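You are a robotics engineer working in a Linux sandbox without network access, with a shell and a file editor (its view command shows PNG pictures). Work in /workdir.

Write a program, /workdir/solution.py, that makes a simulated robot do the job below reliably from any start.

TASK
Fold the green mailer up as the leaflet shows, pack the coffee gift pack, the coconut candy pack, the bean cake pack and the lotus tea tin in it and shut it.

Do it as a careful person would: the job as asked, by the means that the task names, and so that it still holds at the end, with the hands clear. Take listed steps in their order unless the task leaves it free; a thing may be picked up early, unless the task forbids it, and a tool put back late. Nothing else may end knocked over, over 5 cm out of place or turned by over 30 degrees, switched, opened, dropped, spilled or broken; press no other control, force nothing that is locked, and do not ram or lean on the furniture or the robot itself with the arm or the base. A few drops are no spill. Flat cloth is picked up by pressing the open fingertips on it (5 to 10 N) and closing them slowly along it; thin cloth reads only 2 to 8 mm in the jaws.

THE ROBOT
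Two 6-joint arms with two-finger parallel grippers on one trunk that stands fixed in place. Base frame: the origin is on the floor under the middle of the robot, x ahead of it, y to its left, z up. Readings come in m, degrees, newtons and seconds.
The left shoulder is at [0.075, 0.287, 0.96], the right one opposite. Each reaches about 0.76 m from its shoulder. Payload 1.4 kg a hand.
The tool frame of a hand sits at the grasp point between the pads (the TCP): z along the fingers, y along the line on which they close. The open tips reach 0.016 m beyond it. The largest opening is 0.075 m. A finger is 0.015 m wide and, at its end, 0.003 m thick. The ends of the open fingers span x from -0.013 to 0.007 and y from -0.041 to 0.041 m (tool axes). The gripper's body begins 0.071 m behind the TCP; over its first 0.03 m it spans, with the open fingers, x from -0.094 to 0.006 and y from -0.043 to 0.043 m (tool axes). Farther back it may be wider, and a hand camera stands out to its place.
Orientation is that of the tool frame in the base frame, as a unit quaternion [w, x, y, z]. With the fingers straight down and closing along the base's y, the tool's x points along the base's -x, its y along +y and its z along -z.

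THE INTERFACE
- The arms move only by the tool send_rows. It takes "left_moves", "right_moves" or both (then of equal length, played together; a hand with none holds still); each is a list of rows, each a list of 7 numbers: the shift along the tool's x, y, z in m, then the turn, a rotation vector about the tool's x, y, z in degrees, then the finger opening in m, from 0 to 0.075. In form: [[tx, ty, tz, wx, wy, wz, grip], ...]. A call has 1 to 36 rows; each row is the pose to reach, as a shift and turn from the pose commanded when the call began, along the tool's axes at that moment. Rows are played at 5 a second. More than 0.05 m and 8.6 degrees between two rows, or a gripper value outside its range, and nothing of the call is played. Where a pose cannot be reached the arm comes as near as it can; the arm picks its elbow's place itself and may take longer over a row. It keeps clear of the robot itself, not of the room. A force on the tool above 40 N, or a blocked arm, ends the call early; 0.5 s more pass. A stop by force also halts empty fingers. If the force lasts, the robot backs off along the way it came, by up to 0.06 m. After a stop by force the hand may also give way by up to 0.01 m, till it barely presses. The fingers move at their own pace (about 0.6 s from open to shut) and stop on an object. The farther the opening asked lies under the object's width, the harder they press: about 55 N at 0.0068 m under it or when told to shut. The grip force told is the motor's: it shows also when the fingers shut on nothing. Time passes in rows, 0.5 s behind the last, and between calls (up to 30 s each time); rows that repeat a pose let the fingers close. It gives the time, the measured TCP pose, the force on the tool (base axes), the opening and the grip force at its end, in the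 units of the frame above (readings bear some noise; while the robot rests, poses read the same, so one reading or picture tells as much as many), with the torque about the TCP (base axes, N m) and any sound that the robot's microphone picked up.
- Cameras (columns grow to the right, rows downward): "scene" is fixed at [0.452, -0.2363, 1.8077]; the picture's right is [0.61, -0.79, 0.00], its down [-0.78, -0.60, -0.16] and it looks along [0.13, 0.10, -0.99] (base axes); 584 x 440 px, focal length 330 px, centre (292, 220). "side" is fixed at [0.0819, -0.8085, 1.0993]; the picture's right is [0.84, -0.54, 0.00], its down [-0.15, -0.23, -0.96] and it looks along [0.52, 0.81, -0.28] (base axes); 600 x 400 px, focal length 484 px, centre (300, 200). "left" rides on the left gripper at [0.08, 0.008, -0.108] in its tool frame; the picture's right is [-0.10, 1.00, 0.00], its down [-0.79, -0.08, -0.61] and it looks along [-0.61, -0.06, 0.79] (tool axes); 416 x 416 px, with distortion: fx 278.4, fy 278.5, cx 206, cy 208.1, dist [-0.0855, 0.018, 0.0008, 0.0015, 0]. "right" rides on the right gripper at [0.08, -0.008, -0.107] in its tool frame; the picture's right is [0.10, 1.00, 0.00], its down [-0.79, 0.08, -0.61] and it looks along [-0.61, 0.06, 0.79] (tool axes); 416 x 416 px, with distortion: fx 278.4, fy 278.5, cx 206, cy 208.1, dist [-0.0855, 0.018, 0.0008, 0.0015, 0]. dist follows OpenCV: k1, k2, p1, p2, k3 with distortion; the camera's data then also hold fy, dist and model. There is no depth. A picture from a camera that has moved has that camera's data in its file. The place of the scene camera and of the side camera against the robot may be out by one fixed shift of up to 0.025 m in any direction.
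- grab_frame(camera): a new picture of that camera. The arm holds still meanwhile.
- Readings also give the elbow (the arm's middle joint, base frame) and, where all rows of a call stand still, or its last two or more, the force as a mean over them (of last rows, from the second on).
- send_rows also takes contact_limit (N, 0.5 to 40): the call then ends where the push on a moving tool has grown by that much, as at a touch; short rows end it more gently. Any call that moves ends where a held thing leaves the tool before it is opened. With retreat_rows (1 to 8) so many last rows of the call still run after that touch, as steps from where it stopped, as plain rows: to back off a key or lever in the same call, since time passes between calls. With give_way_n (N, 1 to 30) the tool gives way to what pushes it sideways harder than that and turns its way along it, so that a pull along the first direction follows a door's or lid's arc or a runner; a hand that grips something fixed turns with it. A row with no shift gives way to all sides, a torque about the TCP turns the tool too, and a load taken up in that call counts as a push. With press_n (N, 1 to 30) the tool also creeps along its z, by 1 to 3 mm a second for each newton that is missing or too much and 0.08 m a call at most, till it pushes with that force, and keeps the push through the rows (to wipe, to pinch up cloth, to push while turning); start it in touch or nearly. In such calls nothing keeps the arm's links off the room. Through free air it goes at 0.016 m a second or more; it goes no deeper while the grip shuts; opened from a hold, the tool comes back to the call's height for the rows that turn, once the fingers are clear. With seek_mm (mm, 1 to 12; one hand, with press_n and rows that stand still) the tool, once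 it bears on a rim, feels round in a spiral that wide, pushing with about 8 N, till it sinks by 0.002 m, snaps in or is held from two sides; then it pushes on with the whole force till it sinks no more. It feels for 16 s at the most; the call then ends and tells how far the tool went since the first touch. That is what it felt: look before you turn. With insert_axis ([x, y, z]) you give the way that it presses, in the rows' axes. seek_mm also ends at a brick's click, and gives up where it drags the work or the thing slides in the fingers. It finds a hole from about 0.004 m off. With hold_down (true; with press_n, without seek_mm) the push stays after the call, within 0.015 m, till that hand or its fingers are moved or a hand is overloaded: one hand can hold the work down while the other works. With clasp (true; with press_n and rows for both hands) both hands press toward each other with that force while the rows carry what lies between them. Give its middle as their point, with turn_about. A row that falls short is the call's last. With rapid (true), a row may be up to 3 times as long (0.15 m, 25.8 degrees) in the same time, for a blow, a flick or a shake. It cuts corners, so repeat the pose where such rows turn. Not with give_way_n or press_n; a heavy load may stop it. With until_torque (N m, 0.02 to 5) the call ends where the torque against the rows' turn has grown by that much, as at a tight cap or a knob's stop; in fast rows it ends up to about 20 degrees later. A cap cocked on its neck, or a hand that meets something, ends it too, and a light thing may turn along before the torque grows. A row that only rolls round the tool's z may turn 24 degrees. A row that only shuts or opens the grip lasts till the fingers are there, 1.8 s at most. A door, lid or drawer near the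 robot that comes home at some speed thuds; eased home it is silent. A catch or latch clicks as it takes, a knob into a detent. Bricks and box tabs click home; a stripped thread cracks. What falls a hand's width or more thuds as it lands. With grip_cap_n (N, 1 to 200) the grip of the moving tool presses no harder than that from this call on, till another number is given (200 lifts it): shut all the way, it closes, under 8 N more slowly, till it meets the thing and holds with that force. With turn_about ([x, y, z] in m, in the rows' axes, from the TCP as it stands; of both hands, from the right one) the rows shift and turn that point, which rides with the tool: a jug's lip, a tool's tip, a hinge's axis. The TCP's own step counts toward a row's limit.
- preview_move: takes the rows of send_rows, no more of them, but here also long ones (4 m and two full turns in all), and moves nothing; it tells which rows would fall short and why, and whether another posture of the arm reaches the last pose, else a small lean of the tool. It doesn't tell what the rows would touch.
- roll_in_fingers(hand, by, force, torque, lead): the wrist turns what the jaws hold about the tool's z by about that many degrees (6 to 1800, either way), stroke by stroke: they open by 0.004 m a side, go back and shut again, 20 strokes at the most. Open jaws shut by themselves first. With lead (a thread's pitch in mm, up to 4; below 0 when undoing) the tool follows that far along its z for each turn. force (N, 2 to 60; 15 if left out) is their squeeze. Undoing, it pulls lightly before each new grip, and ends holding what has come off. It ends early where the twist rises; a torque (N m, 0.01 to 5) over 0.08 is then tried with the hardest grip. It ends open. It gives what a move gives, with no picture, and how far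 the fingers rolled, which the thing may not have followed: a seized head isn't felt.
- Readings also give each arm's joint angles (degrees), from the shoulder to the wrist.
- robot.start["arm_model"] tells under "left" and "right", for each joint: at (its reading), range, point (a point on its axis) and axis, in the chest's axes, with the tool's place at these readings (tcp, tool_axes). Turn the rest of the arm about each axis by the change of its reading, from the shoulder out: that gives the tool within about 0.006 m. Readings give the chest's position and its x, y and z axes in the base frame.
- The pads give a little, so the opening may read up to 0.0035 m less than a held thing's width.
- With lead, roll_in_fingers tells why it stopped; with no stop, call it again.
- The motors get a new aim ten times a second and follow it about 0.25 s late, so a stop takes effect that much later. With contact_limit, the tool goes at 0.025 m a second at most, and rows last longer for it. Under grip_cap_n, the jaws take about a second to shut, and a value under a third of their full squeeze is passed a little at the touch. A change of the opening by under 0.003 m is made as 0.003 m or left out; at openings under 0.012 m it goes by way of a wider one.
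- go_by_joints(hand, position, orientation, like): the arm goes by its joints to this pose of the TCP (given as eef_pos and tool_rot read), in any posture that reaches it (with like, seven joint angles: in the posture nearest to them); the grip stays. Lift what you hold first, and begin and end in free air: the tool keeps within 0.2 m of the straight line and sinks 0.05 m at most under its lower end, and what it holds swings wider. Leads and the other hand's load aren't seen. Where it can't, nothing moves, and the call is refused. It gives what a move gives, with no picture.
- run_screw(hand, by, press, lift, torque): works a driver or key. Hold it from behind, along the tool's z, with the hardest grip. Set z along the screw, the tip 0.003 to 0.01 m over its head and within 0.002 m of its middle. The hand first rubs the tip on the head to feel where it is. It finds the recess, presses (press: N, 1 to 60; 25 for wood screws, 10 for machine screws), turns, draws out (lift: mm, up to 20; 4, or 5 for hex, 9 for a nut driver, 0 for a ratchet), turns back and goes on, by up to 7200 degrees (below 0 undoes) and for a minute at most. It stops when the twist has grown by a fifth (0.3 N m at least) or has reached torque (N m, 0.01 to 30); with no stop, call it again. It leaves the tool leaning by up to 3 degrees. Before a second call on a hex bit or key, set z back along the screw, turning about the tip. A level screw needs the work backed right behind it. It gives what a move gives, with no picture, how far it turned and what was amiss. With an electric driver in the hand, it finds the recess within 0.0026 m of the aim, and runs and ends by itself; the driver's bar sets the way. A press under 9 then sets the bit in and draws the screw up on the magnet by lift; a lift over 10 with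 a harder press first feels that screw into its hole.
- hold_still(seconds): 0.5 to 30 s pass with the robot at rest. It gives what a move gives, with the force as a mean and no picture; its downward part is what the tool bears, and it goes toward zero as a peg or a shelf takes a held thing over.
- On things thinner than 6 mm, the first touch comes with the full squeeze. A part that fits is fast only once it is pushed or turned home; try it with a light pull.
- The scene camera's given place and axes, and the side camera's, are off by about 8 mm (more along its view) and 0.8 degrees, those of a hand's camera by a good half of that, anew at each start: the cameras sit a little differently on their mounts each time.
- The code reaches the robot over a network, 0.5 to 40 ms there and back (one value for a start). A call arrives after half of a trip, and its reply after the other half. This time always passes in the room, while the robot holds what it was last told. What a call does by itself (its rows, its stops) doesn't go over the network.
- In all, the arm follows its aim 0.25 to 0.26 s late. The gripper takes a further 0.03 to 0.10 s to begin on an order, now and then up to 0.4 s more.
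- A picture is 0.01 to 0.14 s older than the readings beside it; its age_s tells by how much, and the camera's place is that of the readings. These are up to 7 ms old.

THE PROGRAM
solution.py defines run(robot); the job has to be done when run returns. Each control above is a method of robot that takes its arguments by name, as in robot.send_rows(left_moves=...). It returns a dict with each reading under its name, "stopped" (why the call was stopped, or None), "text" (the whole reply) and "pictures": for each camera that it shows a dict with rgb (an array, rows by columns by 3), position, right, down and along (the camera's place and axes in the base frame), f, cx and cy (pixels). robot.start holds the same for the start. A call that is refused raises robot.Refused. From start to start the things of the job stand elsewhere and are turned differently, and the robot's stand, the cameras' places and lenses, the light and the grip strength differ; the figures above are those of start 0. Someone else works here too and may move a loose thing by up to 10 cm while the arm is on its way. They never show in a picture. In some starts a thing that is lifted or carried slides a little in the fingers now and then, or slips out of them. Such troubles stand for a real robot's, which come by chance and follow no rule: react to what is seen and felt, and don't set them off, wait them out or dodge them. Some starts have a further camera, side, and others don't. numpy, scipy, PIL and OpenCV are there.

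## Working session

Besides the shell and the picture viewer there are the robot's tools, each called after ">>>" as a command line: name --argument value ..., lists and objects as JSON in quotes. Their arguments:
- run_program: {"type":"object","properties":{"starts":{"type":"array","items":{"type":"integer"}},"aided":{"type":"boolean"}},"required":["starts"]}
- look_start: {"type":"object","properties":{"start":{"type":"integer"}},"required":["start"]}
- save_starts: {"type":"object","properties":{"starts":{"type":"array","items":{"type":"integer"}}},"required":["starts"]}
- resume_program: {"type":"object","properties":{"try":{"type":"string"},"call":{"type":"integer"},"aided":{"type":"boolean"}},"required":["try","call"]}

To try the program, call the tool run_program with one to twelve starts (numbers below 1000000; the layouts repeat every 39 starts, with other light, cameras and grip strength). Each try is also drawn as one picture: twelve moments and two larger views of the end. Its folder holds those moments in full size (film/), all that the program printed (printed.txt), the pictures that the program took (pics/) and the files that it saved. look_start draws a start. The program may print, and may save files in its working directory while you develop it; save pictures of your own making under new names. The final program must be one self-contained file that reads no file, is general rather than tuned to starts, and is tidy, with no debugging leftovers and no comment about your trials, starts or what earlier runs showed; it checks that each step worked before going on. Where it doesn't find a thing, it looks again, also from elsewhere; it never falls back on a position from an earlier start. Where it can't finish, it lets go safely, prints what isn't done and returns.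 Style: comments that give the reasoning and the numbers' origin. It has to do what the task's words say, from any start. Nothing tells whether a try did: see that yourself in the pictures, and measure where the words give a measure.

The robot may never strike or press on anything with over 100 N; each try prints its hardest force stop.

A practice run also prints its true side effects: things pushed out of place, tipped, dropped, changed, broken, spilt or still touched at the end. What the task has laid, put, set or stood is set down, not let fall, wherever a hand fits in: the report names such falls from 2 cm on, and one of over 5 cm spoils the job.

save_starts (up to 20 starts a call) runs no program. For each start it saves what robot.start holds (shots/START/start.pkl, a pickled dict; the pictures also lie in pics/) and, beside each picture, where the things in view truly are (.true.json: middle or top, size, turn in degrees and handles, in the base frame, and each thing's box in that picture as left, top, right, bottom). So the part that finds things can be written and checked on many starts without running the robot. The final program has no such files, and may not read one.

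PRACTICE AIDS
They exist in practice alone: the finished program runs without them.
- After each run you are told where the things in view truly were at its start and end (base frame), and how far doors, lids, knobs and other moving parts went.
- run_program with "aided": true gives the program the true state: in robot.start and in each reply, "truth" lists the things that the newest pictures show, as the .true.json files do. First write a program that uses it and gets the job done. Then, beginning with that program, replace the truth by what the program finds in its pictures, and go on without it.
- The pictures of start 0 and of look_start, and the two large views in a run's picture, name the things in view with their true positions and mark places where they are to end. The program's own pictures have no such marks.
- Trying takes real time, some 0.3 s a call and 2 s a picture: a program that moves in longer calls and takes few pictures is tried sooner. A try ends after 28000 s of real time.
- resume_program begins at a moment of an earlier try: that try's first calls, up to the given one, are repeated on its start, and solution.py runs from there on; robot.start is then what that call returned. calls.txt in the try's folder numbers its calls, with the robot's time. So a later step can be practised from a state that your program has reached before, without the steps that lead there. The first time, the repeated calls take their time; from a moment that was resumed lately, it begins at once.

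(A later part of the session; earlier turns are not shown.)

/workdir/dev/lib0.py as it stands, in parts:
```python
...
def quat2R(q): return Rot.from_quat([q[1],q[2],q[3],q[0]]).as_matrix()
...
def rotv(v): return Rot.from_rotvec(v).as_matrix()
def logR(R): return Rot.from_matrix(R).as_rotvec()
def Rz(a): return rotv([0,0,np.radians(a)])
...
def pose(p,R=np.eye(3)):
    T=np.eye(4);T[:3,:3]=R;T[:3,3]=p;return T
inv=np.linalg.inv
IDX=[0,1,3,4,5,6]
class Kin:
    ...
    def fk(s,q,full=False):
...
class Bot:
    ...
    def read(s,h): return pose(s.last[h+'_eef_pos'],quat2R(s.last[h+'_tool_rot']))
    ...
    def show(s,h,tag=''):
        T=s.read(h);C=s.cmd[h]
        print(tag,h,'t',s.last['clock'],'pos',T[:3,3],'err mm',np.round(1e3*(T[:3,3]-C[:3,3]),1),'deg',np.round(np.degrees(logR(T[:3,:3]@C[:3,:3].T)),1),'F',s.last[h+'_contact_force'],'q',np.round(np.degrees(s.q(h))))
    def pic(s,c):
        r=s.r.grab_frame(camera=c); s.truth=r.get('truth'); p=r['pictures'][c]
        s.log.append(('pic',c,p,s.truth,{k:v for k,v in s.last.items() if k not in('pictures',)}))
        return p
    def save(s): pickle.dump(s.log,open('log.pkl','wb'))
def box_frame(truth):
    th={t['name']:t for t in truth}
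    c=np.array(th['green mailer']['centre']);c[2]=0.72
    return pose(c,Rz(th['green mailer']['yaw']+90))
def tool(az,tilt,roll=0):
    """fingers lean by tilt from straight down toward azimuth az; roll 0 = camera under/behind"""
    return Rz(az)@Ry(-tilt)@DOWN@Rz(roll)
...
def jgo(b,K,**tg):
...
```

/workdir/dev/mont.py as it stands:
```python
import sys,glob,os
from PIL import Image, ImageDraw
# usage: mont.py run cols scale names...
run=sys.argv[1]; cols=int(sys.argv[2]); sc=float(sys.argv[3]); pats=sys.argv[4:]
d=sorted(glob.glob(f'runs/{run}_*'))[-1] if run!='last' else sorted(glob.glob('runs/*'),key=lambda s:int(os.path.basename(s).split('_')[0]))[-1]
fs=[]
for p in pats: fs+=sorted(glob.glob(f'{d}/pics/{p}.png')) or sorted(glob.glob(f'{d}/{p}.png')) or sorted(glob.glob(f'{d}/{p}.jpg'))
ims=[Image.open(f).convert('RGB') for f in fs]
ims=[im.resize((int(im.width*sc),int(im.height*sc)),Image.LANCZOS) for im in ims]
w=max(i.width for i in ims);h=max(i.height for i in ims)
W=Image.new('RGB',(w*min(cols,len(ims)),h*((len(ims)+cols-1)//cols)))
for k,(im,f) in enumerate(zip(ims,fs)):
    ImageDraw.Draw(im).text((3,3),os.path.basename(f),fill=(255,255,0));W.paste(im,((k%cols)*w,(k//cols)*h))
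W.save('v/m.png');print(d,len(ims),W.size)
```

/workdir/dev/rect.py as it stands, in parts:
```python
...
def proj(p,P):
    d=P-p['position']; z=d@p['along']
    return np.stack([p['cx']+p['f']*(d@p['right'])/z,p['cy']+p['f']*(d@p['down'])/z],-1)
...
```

View /workdir/v/avg.png

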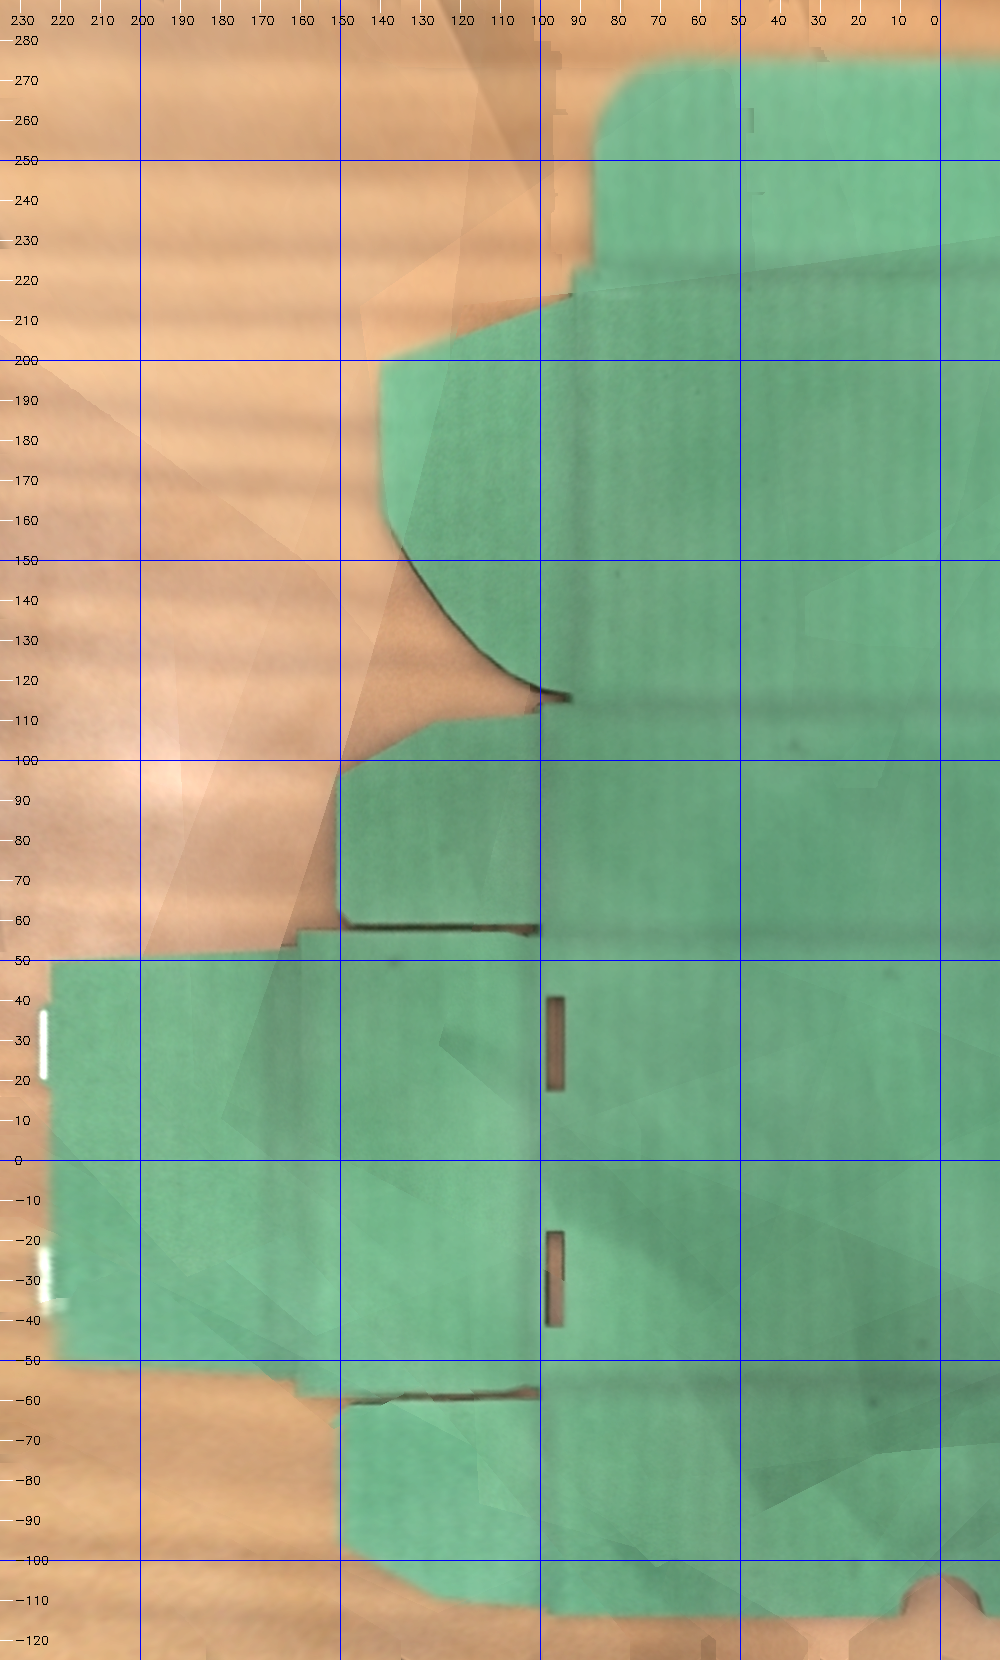

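```bash
cd /workdir; python3 - <<'E'
s=open('dev/flat.py').read()
s=s.replace("((s*20,99),(s*38,99))","((s*20,98.4),(s*38,98.4))").replace("17.5,9","17.7,9").replace("40.5,9","40.8,9")
a=s.index("half=[");b=s.index("\n",a)
s=s[:a]+"half=[(-114.1,14),(-114.1,96),None,(-112,101),(-109.8,124),None,(-108.4,128),(-97.6,148),None,(-94,150.8),(-62,150.8),None,(-57.3,152),(-57.3,158),None,(-53,168),(-50,220),None,(-16,222.6),(16,222.6),None,(50,220),(53,168),None,(57.3,158),(57.3,152),None,(62,150.8),(94,150.8),None,(97.6,148),(108.4,128),None,(109.8,124),(112,101),None,(117.6,101.3),(126.6,114.4),(139.8,126.3),(157.2,137.7),None,(164,140),(196,140),None,(200.2,138),(215.4,94),None,(227,86.7),(253,86.7),None,(275.3,64),(275.3,0)]"+s[b:]
s=s.replace("out.append((e,T))","out.append((e,T,C))")
open('dev/flat.py','w').write(s)
E
python3 dev/flat.py | awk '{printf "%s %s | ", $(NF-5), $(NF-4)}'; cat > dev/kcal.py <<'E'
exec(open('dev/flat.py').read().split("if __name__")[0])
from scipy.optimize import least_squares
st=pickle.load(open('shots/6/start.pkl','rb'));F=pickle.load(open('dev/fits.pkl','rb'));B=pose([0.378,-0.0563,0.72])
L=pickle.load(open('runs/005_start6/log.pkl','rb'))
for h in('right','left'):
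    K=Kin(st['arm_model'][h]);D=[]
    for e,T,C in F:
        if e[1]!=h: continue
        r=e[4];q=np.radians(np.array(r[h+'_joint angles'])[IDX]);Tr=pose(r[h+'_eef_pos'],quat2R(r[h+'_tool_rot']))
        M=inv(Tr)@camT(e[2]);Fk,J,Pj=K.fk(q,True)
        # gravity torques of three point masses
        tau=np.zeros(6);A=J[3:].T
        for m,c,n in [(1.2,(Pj[1]+Pj[2])/2,2),(1.0,(Pj[2]+Pj[3])/2,3),(0.45,Pj[4],4),(0.4,Pj[5],5),(0.7,(Fk@[-0.04,0,-0.08,1])[:3],6)]:
            for i in range(n): tau[i]+=A[i]@np.cross(c-Pj[i],[0,0,-9.81*m])
        D.append((q,Tr,M,B@T,C,J,tau))
    print(h,'fk-read mm',np.round([1e3*np.linalg.norm(K.fk(d[0])[:3,3]-d[1][:3,3]) for d in D],1));print(D[0][2][:3])
    def res(x,mode,raw=False):
        out=[]
        for q,Tr,M,T,C,J,tau in D:
            dq=x[:6]+(mode>0)*x[12:18]*tau+(mode>1)*x[18:24]*np.tanh(tau/0.1)
            Tt=K.fk(q+dq)@inv(K.fk(q))@Tr
            Tc=Tt@M@pose(x[6:9],rotv(x[9:12]))
            E=inv(Tc)@T;e=np.r_[E[:3,3],logR(E[:3,:3])]
            if raw:
                Tm=T@inv(M@pose(x[6:9],rotv(x[9:12])));out.append(np.r_[1e3*(Tm-Tt)[:3,3],np.degrees(logR(Tm[:3,:3]@Tt[:3,:3].T))])
            else:
                S=C*9+np.diag([5e-4]*3+[2e-3]*3)**2;out.append(np.linalg.solve(np.linalg.cholesky(S),e))
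        if raw: return np.array(out)
        return np.r_[np.concatenate(out),x/np.r_[[0.05]*6,[0.004]*3,[0.01]*3,[0.02]*6,[0.01]*6]]
    for mode in(0,1,2):
        o=least_squares(res,np.zeros(24),args=(mode,),loss='soft_l1')
        x=o.x;print(mode,'cost',o.cost,'off',np.degrees(x[:6]).round(2),'cam',(x[6:9]*1e3).round(1),np.degrees(x[9:12]).round(2),'compl deg/Nm',np.degrees(x[12:18]).round(2),'bl',np.degrees(x[18:]).round(2))
        r=res(x,mode,True);print('  rms',np.sqrt((r**2).mean(0)).round(2))
    print(r.round(1))
E
python3 dev/kcal.py
```

```text
-0.05 -0.25 | -0.11 0.19 | 0.32 0.13 | 0.19 0.27 | 0.47 0.32 | 0.36 0.51 | 0.22 -0.19 | 0.17 0.05 | 0.06 0.17 | 0.39 0.4 | 0.11 0.32 | -0.0 -0.39 | 0.12 0.27 | 0.16 0.12 | -0.05 -0.26 | -0.02 -0.04 | -0.02 0.14 | 0.06 0.22 | -0.36 -0.6 | -0.14 -0.12 | 0.29 0.25 | None 0.27 | None 0.22 | -0.02 -0.02 | 0.22 0.21 | None 0.37 | None -0.18 | right fk-read mm [0.7 0.7 0.3 0.3 0.6 0.3 0.3 0.5 0.5 0.5 0.5 0.3 0.8 0.7 0.2 0.3]
[[ 0.0974 -0.7873 -0.6089  0.0796]
 [ 0.9952  0.0781  0.0582 -0.0078]
 [ 0.0018 -0.6116  0.7911 -0.1071]]
0 cost 62.43476214930651 off [-0.33  0.95 -1.91  3.5   1.57 -1.  ] cam [ 1.6 -2.9 11.2] [-0.29  0.45  0.17] compl deg/Nm [0. 0. 0. 0. 0. 0.] bl [0. 0. 0. 0. 0. 0.]
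  rms [1.67 2.01 1.42 0.41 0.24 0.22]
1 cost 51.40748016453627 off [-0.36  1.23 -1.31  3.35  1.43 -1.05] cam [ 1.8 -3.7 11.3] [-0.27  0.35  0.11] compl deg/Nm [-0.   -0.02 -0.2   1.08  0.08 -0.06] bl [0. 0. 0. 0. 0. 0.]
  rms [1.25 1.83 1.25 0.45 0.28 0.22]
2 cost 45.67357694360798 off [-0.39  0.87 -1.47  3.21  1.41 -1.07] cam [ 1.8 -4.  11.9] [-0.22  0.37  0.11] compl deg/Nm [-0.   -0.   -0.15  1.26 -1.3  -0.05] bl [ 0.    0.03 -0.05  0.11  0.47 -0.13]
  rms [1.17 1.72 1.22 0.39 0.34 0.22]
[[ 2.2  0.3  2.1 -0.7  0.6  0.1]
 [ 1.3 -0.4  0.8 -0.3  0.5 -0. ]
 [ 0.6 -0.2 -0.3  0.1 -0.1  0. ]
 [ 0.8  0.8  1.1  0.1  0.2  0.2]
 [-0.2 -1.3 -0.1 -0.   0.1  0.2]
 [ 2.4  1.9  1.4 -1.2  0.6  0.5]
 [-0.   0.3 -0.7 -0.2  0.3  0.2]
 [-0.9  2.3 -0.4  0.1 -0.3  0.2]
 [ 1.7  0.7  0.3 -0.   0.3  0.1]
 [ 0.   4.5  0.3 -0.1 -0.2  0.1]
 [ 0.6 -1.9 -0.2  0.1 -0.2 -0. ]
 [ 0.4 -0.   0.   0.1 -0.2 -0. ]
 [-1.3  2.6  0.5  0.2 -0.3  0.5]
 [ 0.2 -0.3  0.3 -0.3 -0.1 -0.1]
 [ 1.6 -1.8  1.5  0.   0.3 -0. ]
 [ 0.2 -0.7 -3.5  0.  -0.4 -0. ]]
left fk-read mm [0.5 0.3 0.2 0.4 0.3 0.3 0.4 0.4 0.2 0.4 0.2 0.2 0.4 0.3 0.3 0.2]
[[-0.0966 -0.7872 -0.6091  0.0799]
 [ 0.9953 -0.0766 -0.059   0.0076]
 [-0.0002 -0.612   0.7909 -0.1071]]
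0 cost 52.03832493214436 off [-0.52 -0.81  2.09 -1.57 -0.73  2.31] cam [-2.9 -5.3  8. ] [-0.34  0.11  0.13] compl deg/Nm [0. 0. 0. 0. 0. 0.] bl [0. 0. 0. 0. 0. 0.]
  rms [1.07 0.93 1.36 0.33 0.26 0.15]
1 cost 38.811381113924185 off [-0.51 -2.38 -0.58 -1.63 -0.7   2.32] cam [-2.8 -5.8  8.8] [-0.32  0.14  0.14] compl deg/Nm [-0.    0.12  0.54  0.06  0.2   0.08] bl [0. 0. 0. 0. 0. 0.]
  rms [0.78 1.01 0.85 0.3  0.25 0.16]
2 cost 38.10635847535209 off [-0.5  -2.12 -0.68 -1.66 -0.71  2.33] cam [-2.8 -5.6  8.8] [-0.38  0.13  0.14] compl deg/Nm [-0.    0.11  0.57  0.02  1.52  0.07] bl [ 0.   -0.07 -0.03  0.05 -0.3   0.19]
  rms [0.73 0.96 0.83 0.31 0.25 0.15]
[[ 0.9  0.  -0.9 -0.2 -0.2 -0. ]
 [ 0.2 -0.7 -1.2  0.2 -0.  -0.2]
 [ 0.3 -1.5  0.6  0.3 -0.1 -0.1]
 [-0.7 -0.1 -0.6  0.5 -0.2  0.1]
 [-0.4  0.3 -0.   0.2  0.3 -0.1]
 [ 0.2  0.1 -1.2  0.5 -0.1  0.1]
 [-0.6  0.1  0.2  0.2  0.  -0.1]
 [-1.5 -2.4 -0.5  0.3 -0.4 -0.2]
 [-0.7 -0.3  1.5 -0.5 -0.   0.1]
 [-0.1  1.6  0.3 -0.1 -0.1  0.1]
 [ 0.8  1.4  0.2  0.2  0.3  0.2]
 [ 0.   0.1  0.9  0.1 -0.1 -0.2]
 [-0.6  0.9  0.2 -0.2 -0.4  0.3]
 [-1.1 -0.8  1.5 -0.5 -0.4 -0.1]
 [ 1.1 -0.3 -0.7 -0.2 -0.3 -0.1]
 [-0.4 -0.3 -0.4 -0.1 -0.3  0.2]]
```

```bash
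cd /workdir; cat >> dev/lib0.py <<'E'
import builtins
_LOG=[]
def print(*a,**k):
    _LOG.append(' '.join(str(x) for x in a))
    if 'SIM' in globals(): open('out.txt','a').write(_LOG[-1]+'\n')
    else: builtins.print(*a,**k)
E
cat > dev/e3.py <<'E'
SIM=1
def run(robot):
    b=Bot(robot); B=box_frame(robot.start['truth']); K={h:Kin(robot.start['arm_model'][h]) for h in('left','right')}
    park={'left':pose([0.25,0.42,0.98],tool(20,10)),'right':pose([0.25,-0.42,0.98],tool(-20,10))}
    jgo(b,K,left=(park['left'],0.075),right=(park['right'],0.075))
    def aim(at,az,tilt,roll,d):
        R=tool(az,tilt,roll); return pose(np.array(at)-R@([0.08,0,-0.107]+d*np.array([-0.12,0,1])),R)
    TL=lambda roll: pose([0.40,-0.02,0.76],tool(-45,45,roll))
    at=(TL(0)@[-0.01,0,-0.04,1])[:3]
    for roll,g in ((0,0.075),(0,0.0),(90,0.0),(90,0.075),(-90,0.04)):
        for az,tilt,rr,d in ((45,45,0,0.22),(45,75,90,0.22)):
            if jgo(b,K,left=(TL(roll),g),right=(aim(at,az,tilt,rr,d),0.075)):
                b.show('left');b.show('right');b.pic('right')
    b.pic('side');b.pic('scene')
    b.save()
E
cat dev/lib0.py dev/e3.py > solution.py
```

```text
(no output)
```

>>> run_program --starts '[6]' --aided true

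```text
start 6: the program ran to its end; ended at 15 s after 9 calls; force stops 0; side effects: none; picture: runs/006_start6/film.png
truly, at the start (base frame, m): green mailer middle [0.378, -0.056, 0.721], turned -90.0 degrees; coffee gift pack middle [0.311, 0.261, 0.731], turned -79.0 degrees; green mailer inside top [0.382, -0.056, 0.723], turned -90.0 degrees; coconut candy pack middle [0.326, -0.363, 0.729], turned -97.0 degrees; bean cake pack middle [0.433, 0.291, 0.729], turned -81.0 degrees; lotus tea tin middle [0.473, -0.378, 0.73], turned 17.0 degrees; green mailer right outer wall middle [0.378, -0.189, 0.721], turned to -0.0 degrees (shut 90.0, open 0.0); green mailer left front ear middle [0.293, 0.068, 0.721], turned to -0.0 degrees (shut 90.0, open 0.0); green mailer right wall top middle [0.378, -0.221, 0.721], turned to 0.0 degrees (shut 90.0, open 0.0); green mailer left outer wall middle [0.378, 0.076, 0.721], turned to -0.0 degrees (shut 90.0, open 0.0); green mailer right front ear middle [0.294, -0.181, 0.721], turned to -0.0 degrees (shut 90.0, open 0.0); green mailer left wall top middle [0.378, 0.109, 0.721], turned to 0.0 degrees (shut 90.0, open 0.0); green mailer right inner wall middle [0.378, -0.253, 0.721], turned to 0.0 degrees (shut 90.0, open 0.0); green mailer left inner wall middle [0.377, 0.14, 0.721], turned to 0.0 degrees (shut 90.0, open 0.0); green mailer right back ear middle [0.462, -0.181, 0.721], turned to 0.0 degrees (shut 90.0, open 0.0); green mailer front wall middle [0.293, -0.056, 0.721], turned to 0.0 degrees (shut 90.0, open 0.0)
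truly, at the end (base frame, m): green mailer middle [0.378, -0.056, 0.721], turned -90.0 degrees; coffee gift pack middle [0.311, 0.261, 0.731], turned -79.0 degrees; green mailer inside top [0.382, -0.056, 0.723], turned -90.0 degrees; coconut candy pack middle [0.326, -0.363, 0.729], turned -97.0 degrees; bean cake pack middle [0.433, 0.291, 0.729], turned -81.0 degrees; lotus tea tin middle [0.473, -0.378, 0.73], turned 17.0 degrees; green mailer back wall middle [0.463, -0.056, 0.721], turned to -0.0 degrees (shut 90.0, open 0.0); green mailer left outer wall middle [0.378, 0.076, 0.721], turned to -0.0 degrees (shut 90.0, open 0.0); green mailer left back ear middle [0.462, 0.069, 0.721], turned to 0.0 degrees (shut 90.0, open 0.0); green mailer front wall middle [0.293, -0.056, 0.721], turned to 0.0 degrees (shut 90.0, open 0.0); green mailer left wall top middle [0.378, 0.109, 0.721], turned to 0.0 degrees (shut 90.0, open 0.0); green mailer left front ear middle [0.293, 0.068, 0.721], turned to -0.0 degrees (shut 90.0, open 0.0); green mailer lid middle [0.547, -0.056, 0.721], turned to -0.0 degrees (shut 90.0, open 0.0); green mailer left inner wall middle [0.377, 0.14, 0.721], turned to 0.0 degrees (shut 90.0, open 0.0); green mailer left lid wing middle [0.548, 0.057, 0.721], turned to 0.0 degrees (shut 90.0, open 0.0); green mailer right outer wall middle [0.378, -0.189, 0.721], turned to -0.0 degrees (shut 90.0, open 0.0)
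truly, parts that move: green mailer right outer wall turns from 90 (shut) to 0 (open) degrees: -0 at the start, -0 to -0 on the way, -0 at the end; green mailer left front ear turns from 90 (shut) to 0 (open) degrees: -0 at the start, -0 to -0 on the way, -0 at the end; green mailer right wall top turns from 90 (shut) to 0 (open) degrees: 0 at the start, 0 to 0 on the way, 0 at the end; green mailer left outer wall turns from 90 (shut) to 0 (open) degrees: -0 at the start, -0 to -0 on the way, -0 at the end; green mailer right front ear turns from 90 (shut) to 0 (open) degrees: -0 at the start, -0 to -0 on the way, -0 at the end; green mailer left wall top turns from 90 (shut) to 0 (open) degrees: 0 at the start, 0 to 0 on the way, 0 at the end; green mailer right inner wall turns from 90 (shut) to 0 (open) degrees: 0 at the start, 0 to 0 on the way, 0 at the end; green mailer left inner wall turns from 90 (shut) to 0 (open) degrees: 0 at the start, 0 to 0 on the way, 0 at the end
```

```bash
cd /workdir; grep -v "err mm" runs/006*/out.txt; python3 dev/mont.py last 4 1.2 '0[0-9][1-9]_right' '0[1-9]0_right'
```

```text
SHORT left hand out of reach, approached as far as the arm can row 21 (row 21: the arm would meet the other arm; short by 0.006 m and 1.0 degrees)
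UNREACH right [ 0.3457 -0.1201  0.8246] [ 10.  50. 166. -88.  56.  80.] 0.09426347857102471
SHORT left hand out of reach, approached as far as the arm can row 1 (row 1: the arm would meet the other arm; short by 0.006 m and 0.0 degrees)
UNREACH right [ 0.3457 -0.1201  0.8246] [ 10.  50. 166. -88.  56.  80.] 0.09426347857102471
SHORT left hand out of reach, approached as far as the arm can row 1 (row 1: the arm would meet the other arm; short by 0.004 m and 7.0 degrees)
UNREACH right [ 0.3457 -0.1201  0.8246] [ 10.  50. 166. -88.  56.  80.] 0.09426347857102471
SHORT left hand out of reach, approached as far as the arm can row 1 (row 1: the arm would meet the other arm; short by 0.003 m and 6.0 degrees)
UNREACH right [ 0.3457 -0.1201  0.8246] [ 10.  50. 166. -88.  56.  80.] 0.09426347857102471
UNREACH right [ 0.3457 -0.1201  0.8246] [ 10.  50. 166. -88.  56.  80.] 0.09426347857102471
runs/006_start6 1 (499, 499)
```

View /workdir/v/m.png

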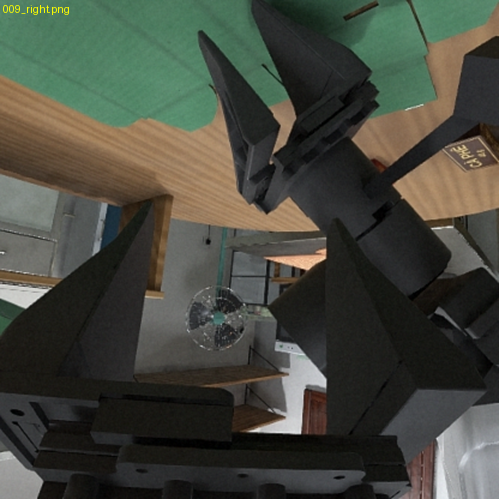

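```bash
cd /workdir; cat > dev/e4.py <<'E'
SIM=1
def run(robot):
    b=Bot(robot); K={h:Kin(robot.start['arm_model'][h]) for h in('left','right')}
    p=robot.start['pictures']['side']
    for roll,g,d in ((0,0.075,0.33),(0,0.0,0.33),(90,0.0,0.33),(90,0.075,0.33),(180,0.0,0.33),(90,0,0.5),(0,0.075,0.5)):
        z=p['right'];x=-p['along'];R=np.c_[x,np.cross(z,x),z];U,_,V=np.linalg.svd(R);R=U@V
        for rr in ([roll] if roll!=90 else [90,-90]):
            R2=R@Rz(rr);T=pose(p['position']+d*p['along']-R2@[-0.02,0,-0.05 if d<0.4 else -0.1],R2)
            if jgo(b,K,right=(T,g)): b.show('right',(rr,g,d));b.pic('side');break
    b.save()
E
cat dev/lib0.py dev/e4.py > solution.py
```

```text
(no output)
```

>>> run_program --starts '[0]'

```text
start 0: the program ran to its end; ended at 20 s after 12 calls; force stops 0; side effects: none; picture: runs/007_start0/film.png
truly, at the start (base frame, m): green mailer middle [0.452, -0.025, 0.721], turned -86.0 degrees; coffee gift pack middle [0.447, 0.26, 0.731], turned -84.0 degrees; green mailer inside top [0.456, -0.025, 0.723], turned -86.0 degrees; coconut candy pack middle [0.455, -0.394, 0.729], turned -84.0 degrees; bean cake pack middle [0.568, 0.255, 0.729], turned -110.0 degrees; lotus tea tin middle [0.533, -0.375, 0.73], turned 12.0 degrees; green mailer right front ear middle [0.377, -0.156, 0.721], turned to -0.0 degrees (shut 90.0, open 0.0); green mailer left front ear middle [0.358, 0.093, 0.721], turned to -0.0 degrees (shut 90.0, open 0.0); green mailer front wall middle [0.367, -0.032, 0.721], turned to 0.0 degrees (shut 90.0, open 0.0); green mailer right outer wall middle [0.462, -0.158, 0.721], turned to -0.0 degrees (shut 90.0, open 0.0); green mailer right wall top middle [0.464, -0.19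, 0.721], turned to 0.0 degrees (shut 90.0, open 0.0); green mailer right inner wall middle [0.467, -0.221, 0.721], turned to 0.0 degrees (shut 90.0, open 0.0); green mailer left outer wall middle [0.441, 0.107, 0.721], turned to -0.0 degrees (shut 90.0, open 0.0); green mailer left wall top middle [0.439, 0.139, 0.721], turned to 0.0 degrees (shut 90.0, open 0.0); green mailer left inner wall middle [0.437, 0.171, 0.721], turned to 0.0 degrees (shut 90.0, open 0.0); green mailer right back ear middle [0.545, -0.143, 0.721], turned to 0.0 degrees (shut 90.0, open 0.0)
truly, at the end (base frame, m): green mailer middle [0.452, -0.025, 0.721], turned -86.0 degrees; coffee gift pack middle [0.447, 0.26, 0.731], turned -84.0 degrees; green mailer inside top [0.456, -0.025, 0.723], turned -86.0 degrees; coconut candy pack middle [0.455, -0.394, 0.729], turned -84.0 degrees; bean cake pack middle [0.568, 0.255, 0.729], turned -110.0 degrees; lotus tea tin middle [0.533, -0.375, 0.73], turned 12.0 degrees; green mailer left front ear middle [0.358, 0.093, 0.721], turned to -0.0 degrees (shut 90.0, open 0.0); green mailer front wall middle [0.367, -0.032, 0.721], turned to 0.0 degrees (shut 90.0, open 0.0); green mailer right inner wall middle [0.467, -0.221, 0.721], turned to 0.0 degrees (shut 90.0, open 0.0); green mailer left outer wall middle [0.441, 0.107, 0.721], turned to -0.0 degrees (shut 90.0, open 0.0); green mailer left wall top middle [0.439, 0.139, 0.721], turned to 0.0 degrees (shut 90.0, open 0.0); green mailer left inner wall middle [0.437, 0.171, 0.721], turned to 0.0 degrees (shut 90.0, open 0.0); green mailer right wall top middle [0.464, -0.19, 0.721], turned to 0.0 degrees (shut 90.0, open 0.0); table chilli sauce bottle middle [0.37, -0.8, 0.821], turned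 -160.0 degrees; green mailer right outer wall middle [0.462, -0.158, 0.721], turned to -0.0 degrees (shut 90.0, open 0.0); green mailer right front ear middle [0.377, -0.156, 0.721], turned to -0.0 degrees (shut 90.0, open 0.0)
truly, parts that move: green mailer right front ear turns from 90 (shut) to 0 (open) degrees: -0 at the start, -0 to -0 on the way, -0 at the end; green mailer left front ear turns from 90 (shut) to 0 (open) degrees: -0 at the start, -0 to -0 on the way, -0 at the end; green mailer front wall turns from 90 (shut) to 0 (open) degrees: 0 at the start, 0 to 0 on the way, 0 at the end; green mailer right outer wall turns from 90 (shut) to 0 (open) degrees: -0 at the start, -0 to -0 on the way, -0 at the end; green mailer right wall top turns from 90 (shut) to 0 (open) degrees: 0 at the start, 0 to 0 on the way, 0 at the end; green mailer right inner wall turns from 90 (shut) to 0 (open) degrees: 0 at the start, 0 to 0 on the way, 0 at the end; green mailer left outer wall turns from 90 (shut) to 0 (open) degrees: -0 at the start, -0 to -0 on the way, -0 at the end; green mailer left wall top turns from 90 (shut) to 0 (open) degrees: 0 at the start, 0 to 0 on the way, 0 at the end
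```

```bash
cd /workdir; cat runs/007*/out.txt | cut -c1-170; python3 dev/mont.py last 3 1.1 '0[0-9][1-9]_side' '0[1-9]0_side'
```

```text
(0, 0.075, 0.33) right t 6.0 pos [ 0.2857 -0.5863  1.0158] err mm [-0.1 -0.6  2.3] deg [-0.1 -0.  -0.1] F [0.0, 0.1, 0.9] q [ -56.   -5.  170.  -74.   67. -106.]
(0, 0.0, 0.33) right t 7.5 pos [ 0.2858 -0.586   1.016 ] err mm [-0.  -0.3  2.5] deg [-0.1 -0.2  0. ] F [-0.2, 0.3, 0.3] q [ -56.   -5.  170.  -75.   67. -106.]
(90, 0.0, 0.33) right t 11.1 pos [ 0.2925 -0.574   0.9872] err mm [-0.8  0.2 -1.5] deg [ 0.   0.2 -0.5] F [-0.3, 0.4, 0.3] q [-60. -14. 166. -61.  64. -16.]
(90, 0.075, 0.33) right t 12.7 pos [ 0.2931 -0.574   0.9889] err mm [-0.2  0.2  0.2] deg [-0.2  0.1  0.1] F [0.4, -1.5, -0.7] q [-60. -15. 165. -61.  63. -16.]
(180, 0.0, 0.33) right t 16.2 pos [ 0.3055 -0.5533  1.0022] err mm [-1.2  0.1 -0.2] deg [-0.1  0.2 -0.4] F [-0.5, 0.4, -1.2] q [-67.  -5. 164. -69.  56.  74.]
(90, 0, 0.5) right t 19.8 pos [ 0.4224 -0.4636  0.9422] err mm [-1.7  0.7  0.6] deg [ 0.2 -0.   0.2] F [-0.3, 0.4, 0.7] q [-16.  11. 161. -82. 107. -16.]
UNREACH right [ 0.4166 -0.4758  0.9664] [ -12.   23.  160.  -88.  111. -106.] 0.0276730082667656
runs/007_start0 6 (1980, 880)
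```

View /workdir/v/m.png

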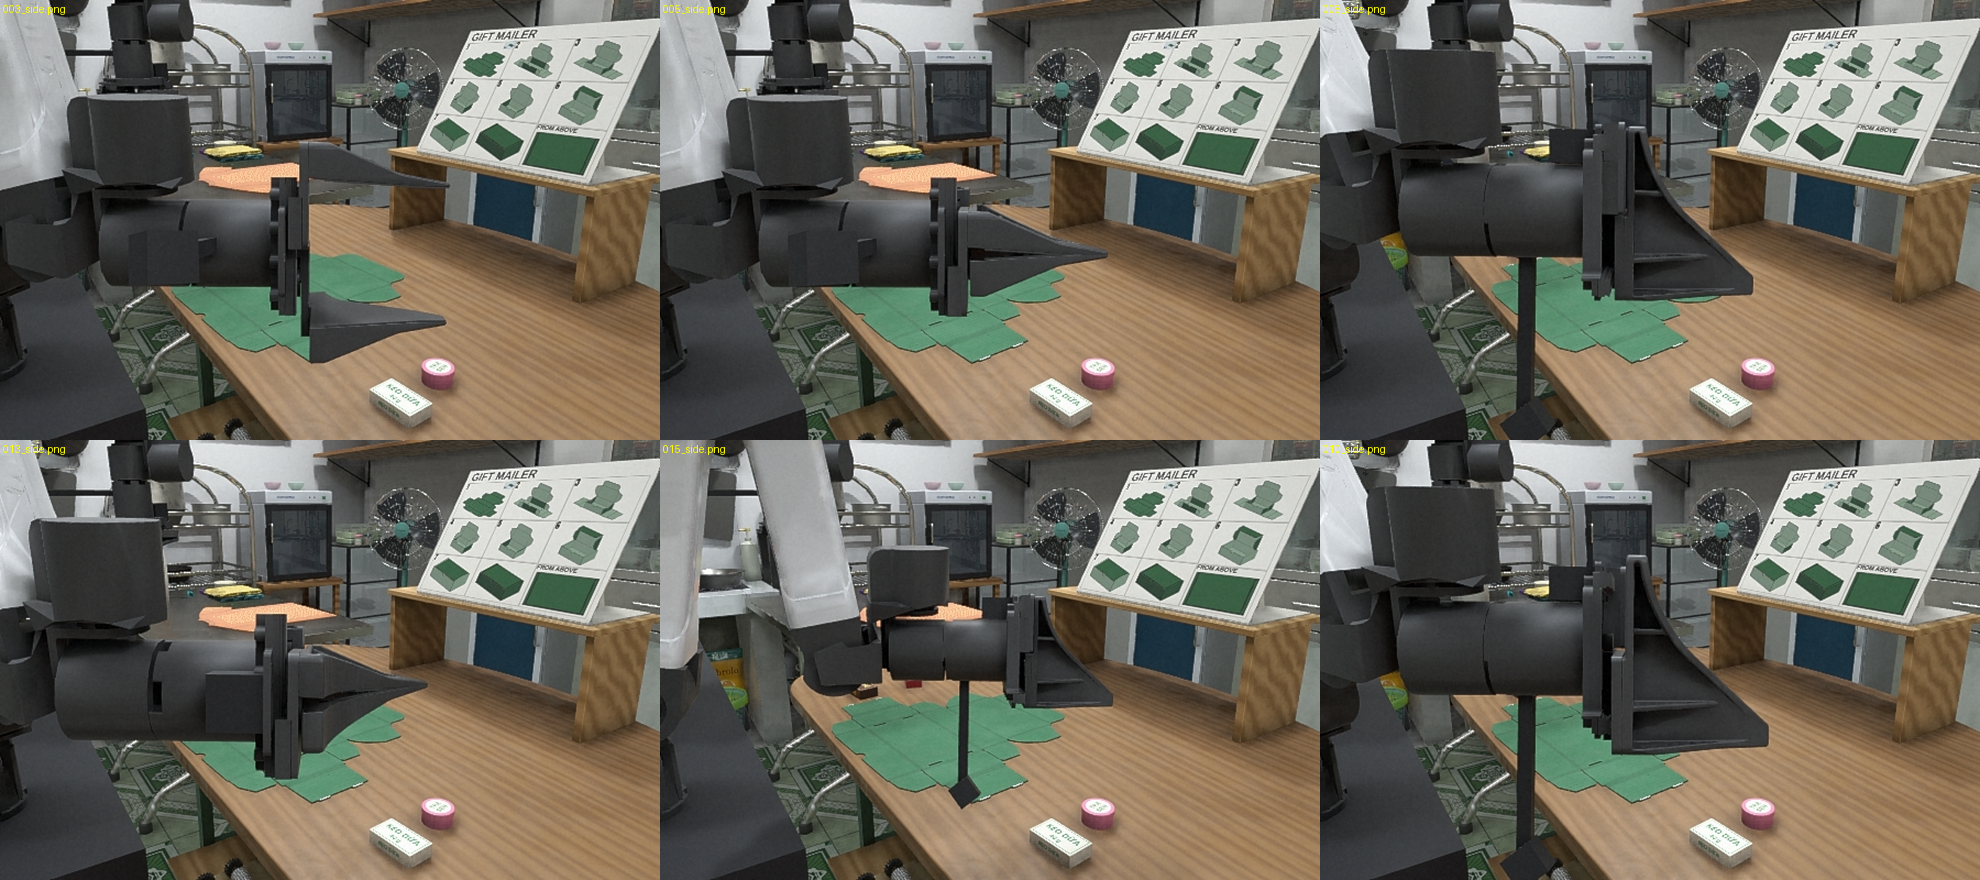

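```bash
cd /workdir; python3 - <<'E'
from PIL import Image
import numpy as np
d='runs/007_start0/pics/'
W=Image.new('RGB',(1500,1500))
for k,(n,box) in enumerate([('008_side',(225,95,412,282)),('005_side',(230,140,417,327)),('003_side',(230,125,417,342)),('015_side',(110,80,430,400))]):
    im=Image.open(d+n+'.png').crop(box);im=Image.fromarray((255*(np.asarray(im)/255.)**0.55).astype(np.uint8)).resize((750,int(750*im.height/im.width)),Image.BICUBIC)
    W.paste(im.crop((0,0,750,750)),((k%2)*750,(k//2)*750))
W.save('v/m.png')
E
```

```text
(no output)
```

View /workdir/v/m.png

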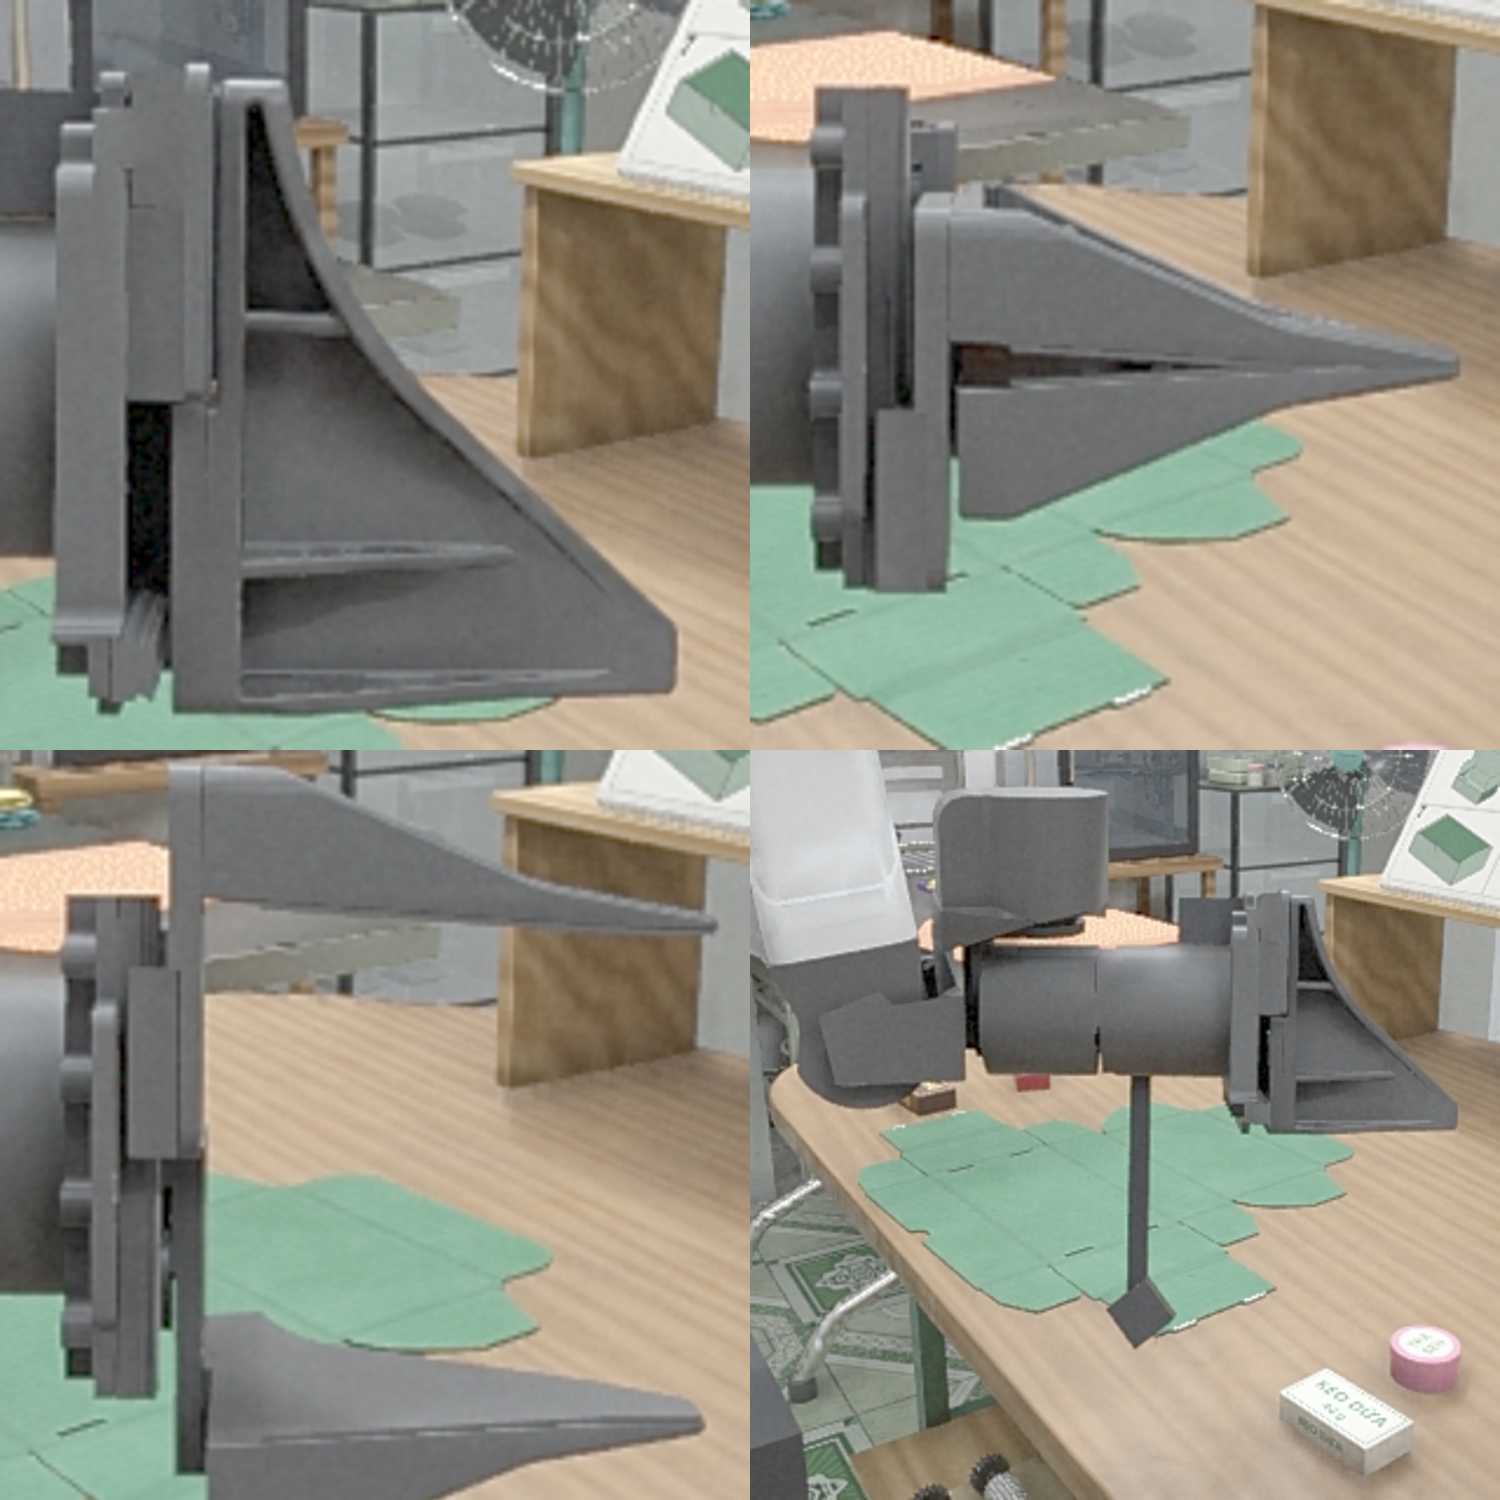

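```bash
cd /workdir; cat > dev/tips.py <<'E'
exec(open('dev/flat.py').read().split("if __name__")[0])
F=pickle.load(open('dev/fits.pkl','rb'))
X={'right':([1.8,-3.7,11.3],[-0.27,0.35,0.11]),'left':([-2.8,-5.8,8.8],[-0.32,0.14,0.14])}
prof=[(0.016,-0.006,0.006,0,0.002),(-0.012,-0.032,0.006,0.001,0.006),(-0.052,-0.075,0.006,0.0035,0.024)]
ims=[]
for k in (6,7,18,19):
    e,T,C=F[k];h=e[1];r=e[4];p=e[2];Tr=pose(r[h+'_eef_pos'],quat2R(r[h+'_tool_rot']));M=inv(Tr)@camT(p);g=r[h+'_finger_gap']
    im=cv2.resize((255*(p['rgb']/255.)**0.6).astype(np.uint8)[150:330,100:320],None,fx=4,fy=4,interpolation=cv2.INTER_CUBIC)
    for Mx,col in((M,(255,0,0)),(M@pose(np.array(X[h][0])*1e-3,rotv(np.radians(X[h][1]))),(0,0,255))):
        for s in(1,-1):
            for z,x0,x1,y0,y1 in prof:
                P=np.array([[x0,y0,z],[x1,y0,z],[x1,y1,z],[x0,y1,z]])+[0,g/2,0];P[:,1]*=s
                uv=(proj(p,Mx,P)-[100,150]+0.5)*4-0.5;cv2.polylines(im,[uv.round().astype(np.int32)],True,col,1)
    ims.append(im);print(h,p['f'],p['cx'],p['cy'],g)
cv2.imwrite('v/m.png',np.vstack([np.hstack(ims[:2]),np.hstack(ims[2:])])[...,::-1])
E
python3 dev/tips.py
```

```text
right 278.4 206.0 208.1 0.0751
right 278.4 206.0 208.1 0.0
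left 278.4 206.0 208.1 0.0748
left 278.4 206.0 208.1 0.0
```

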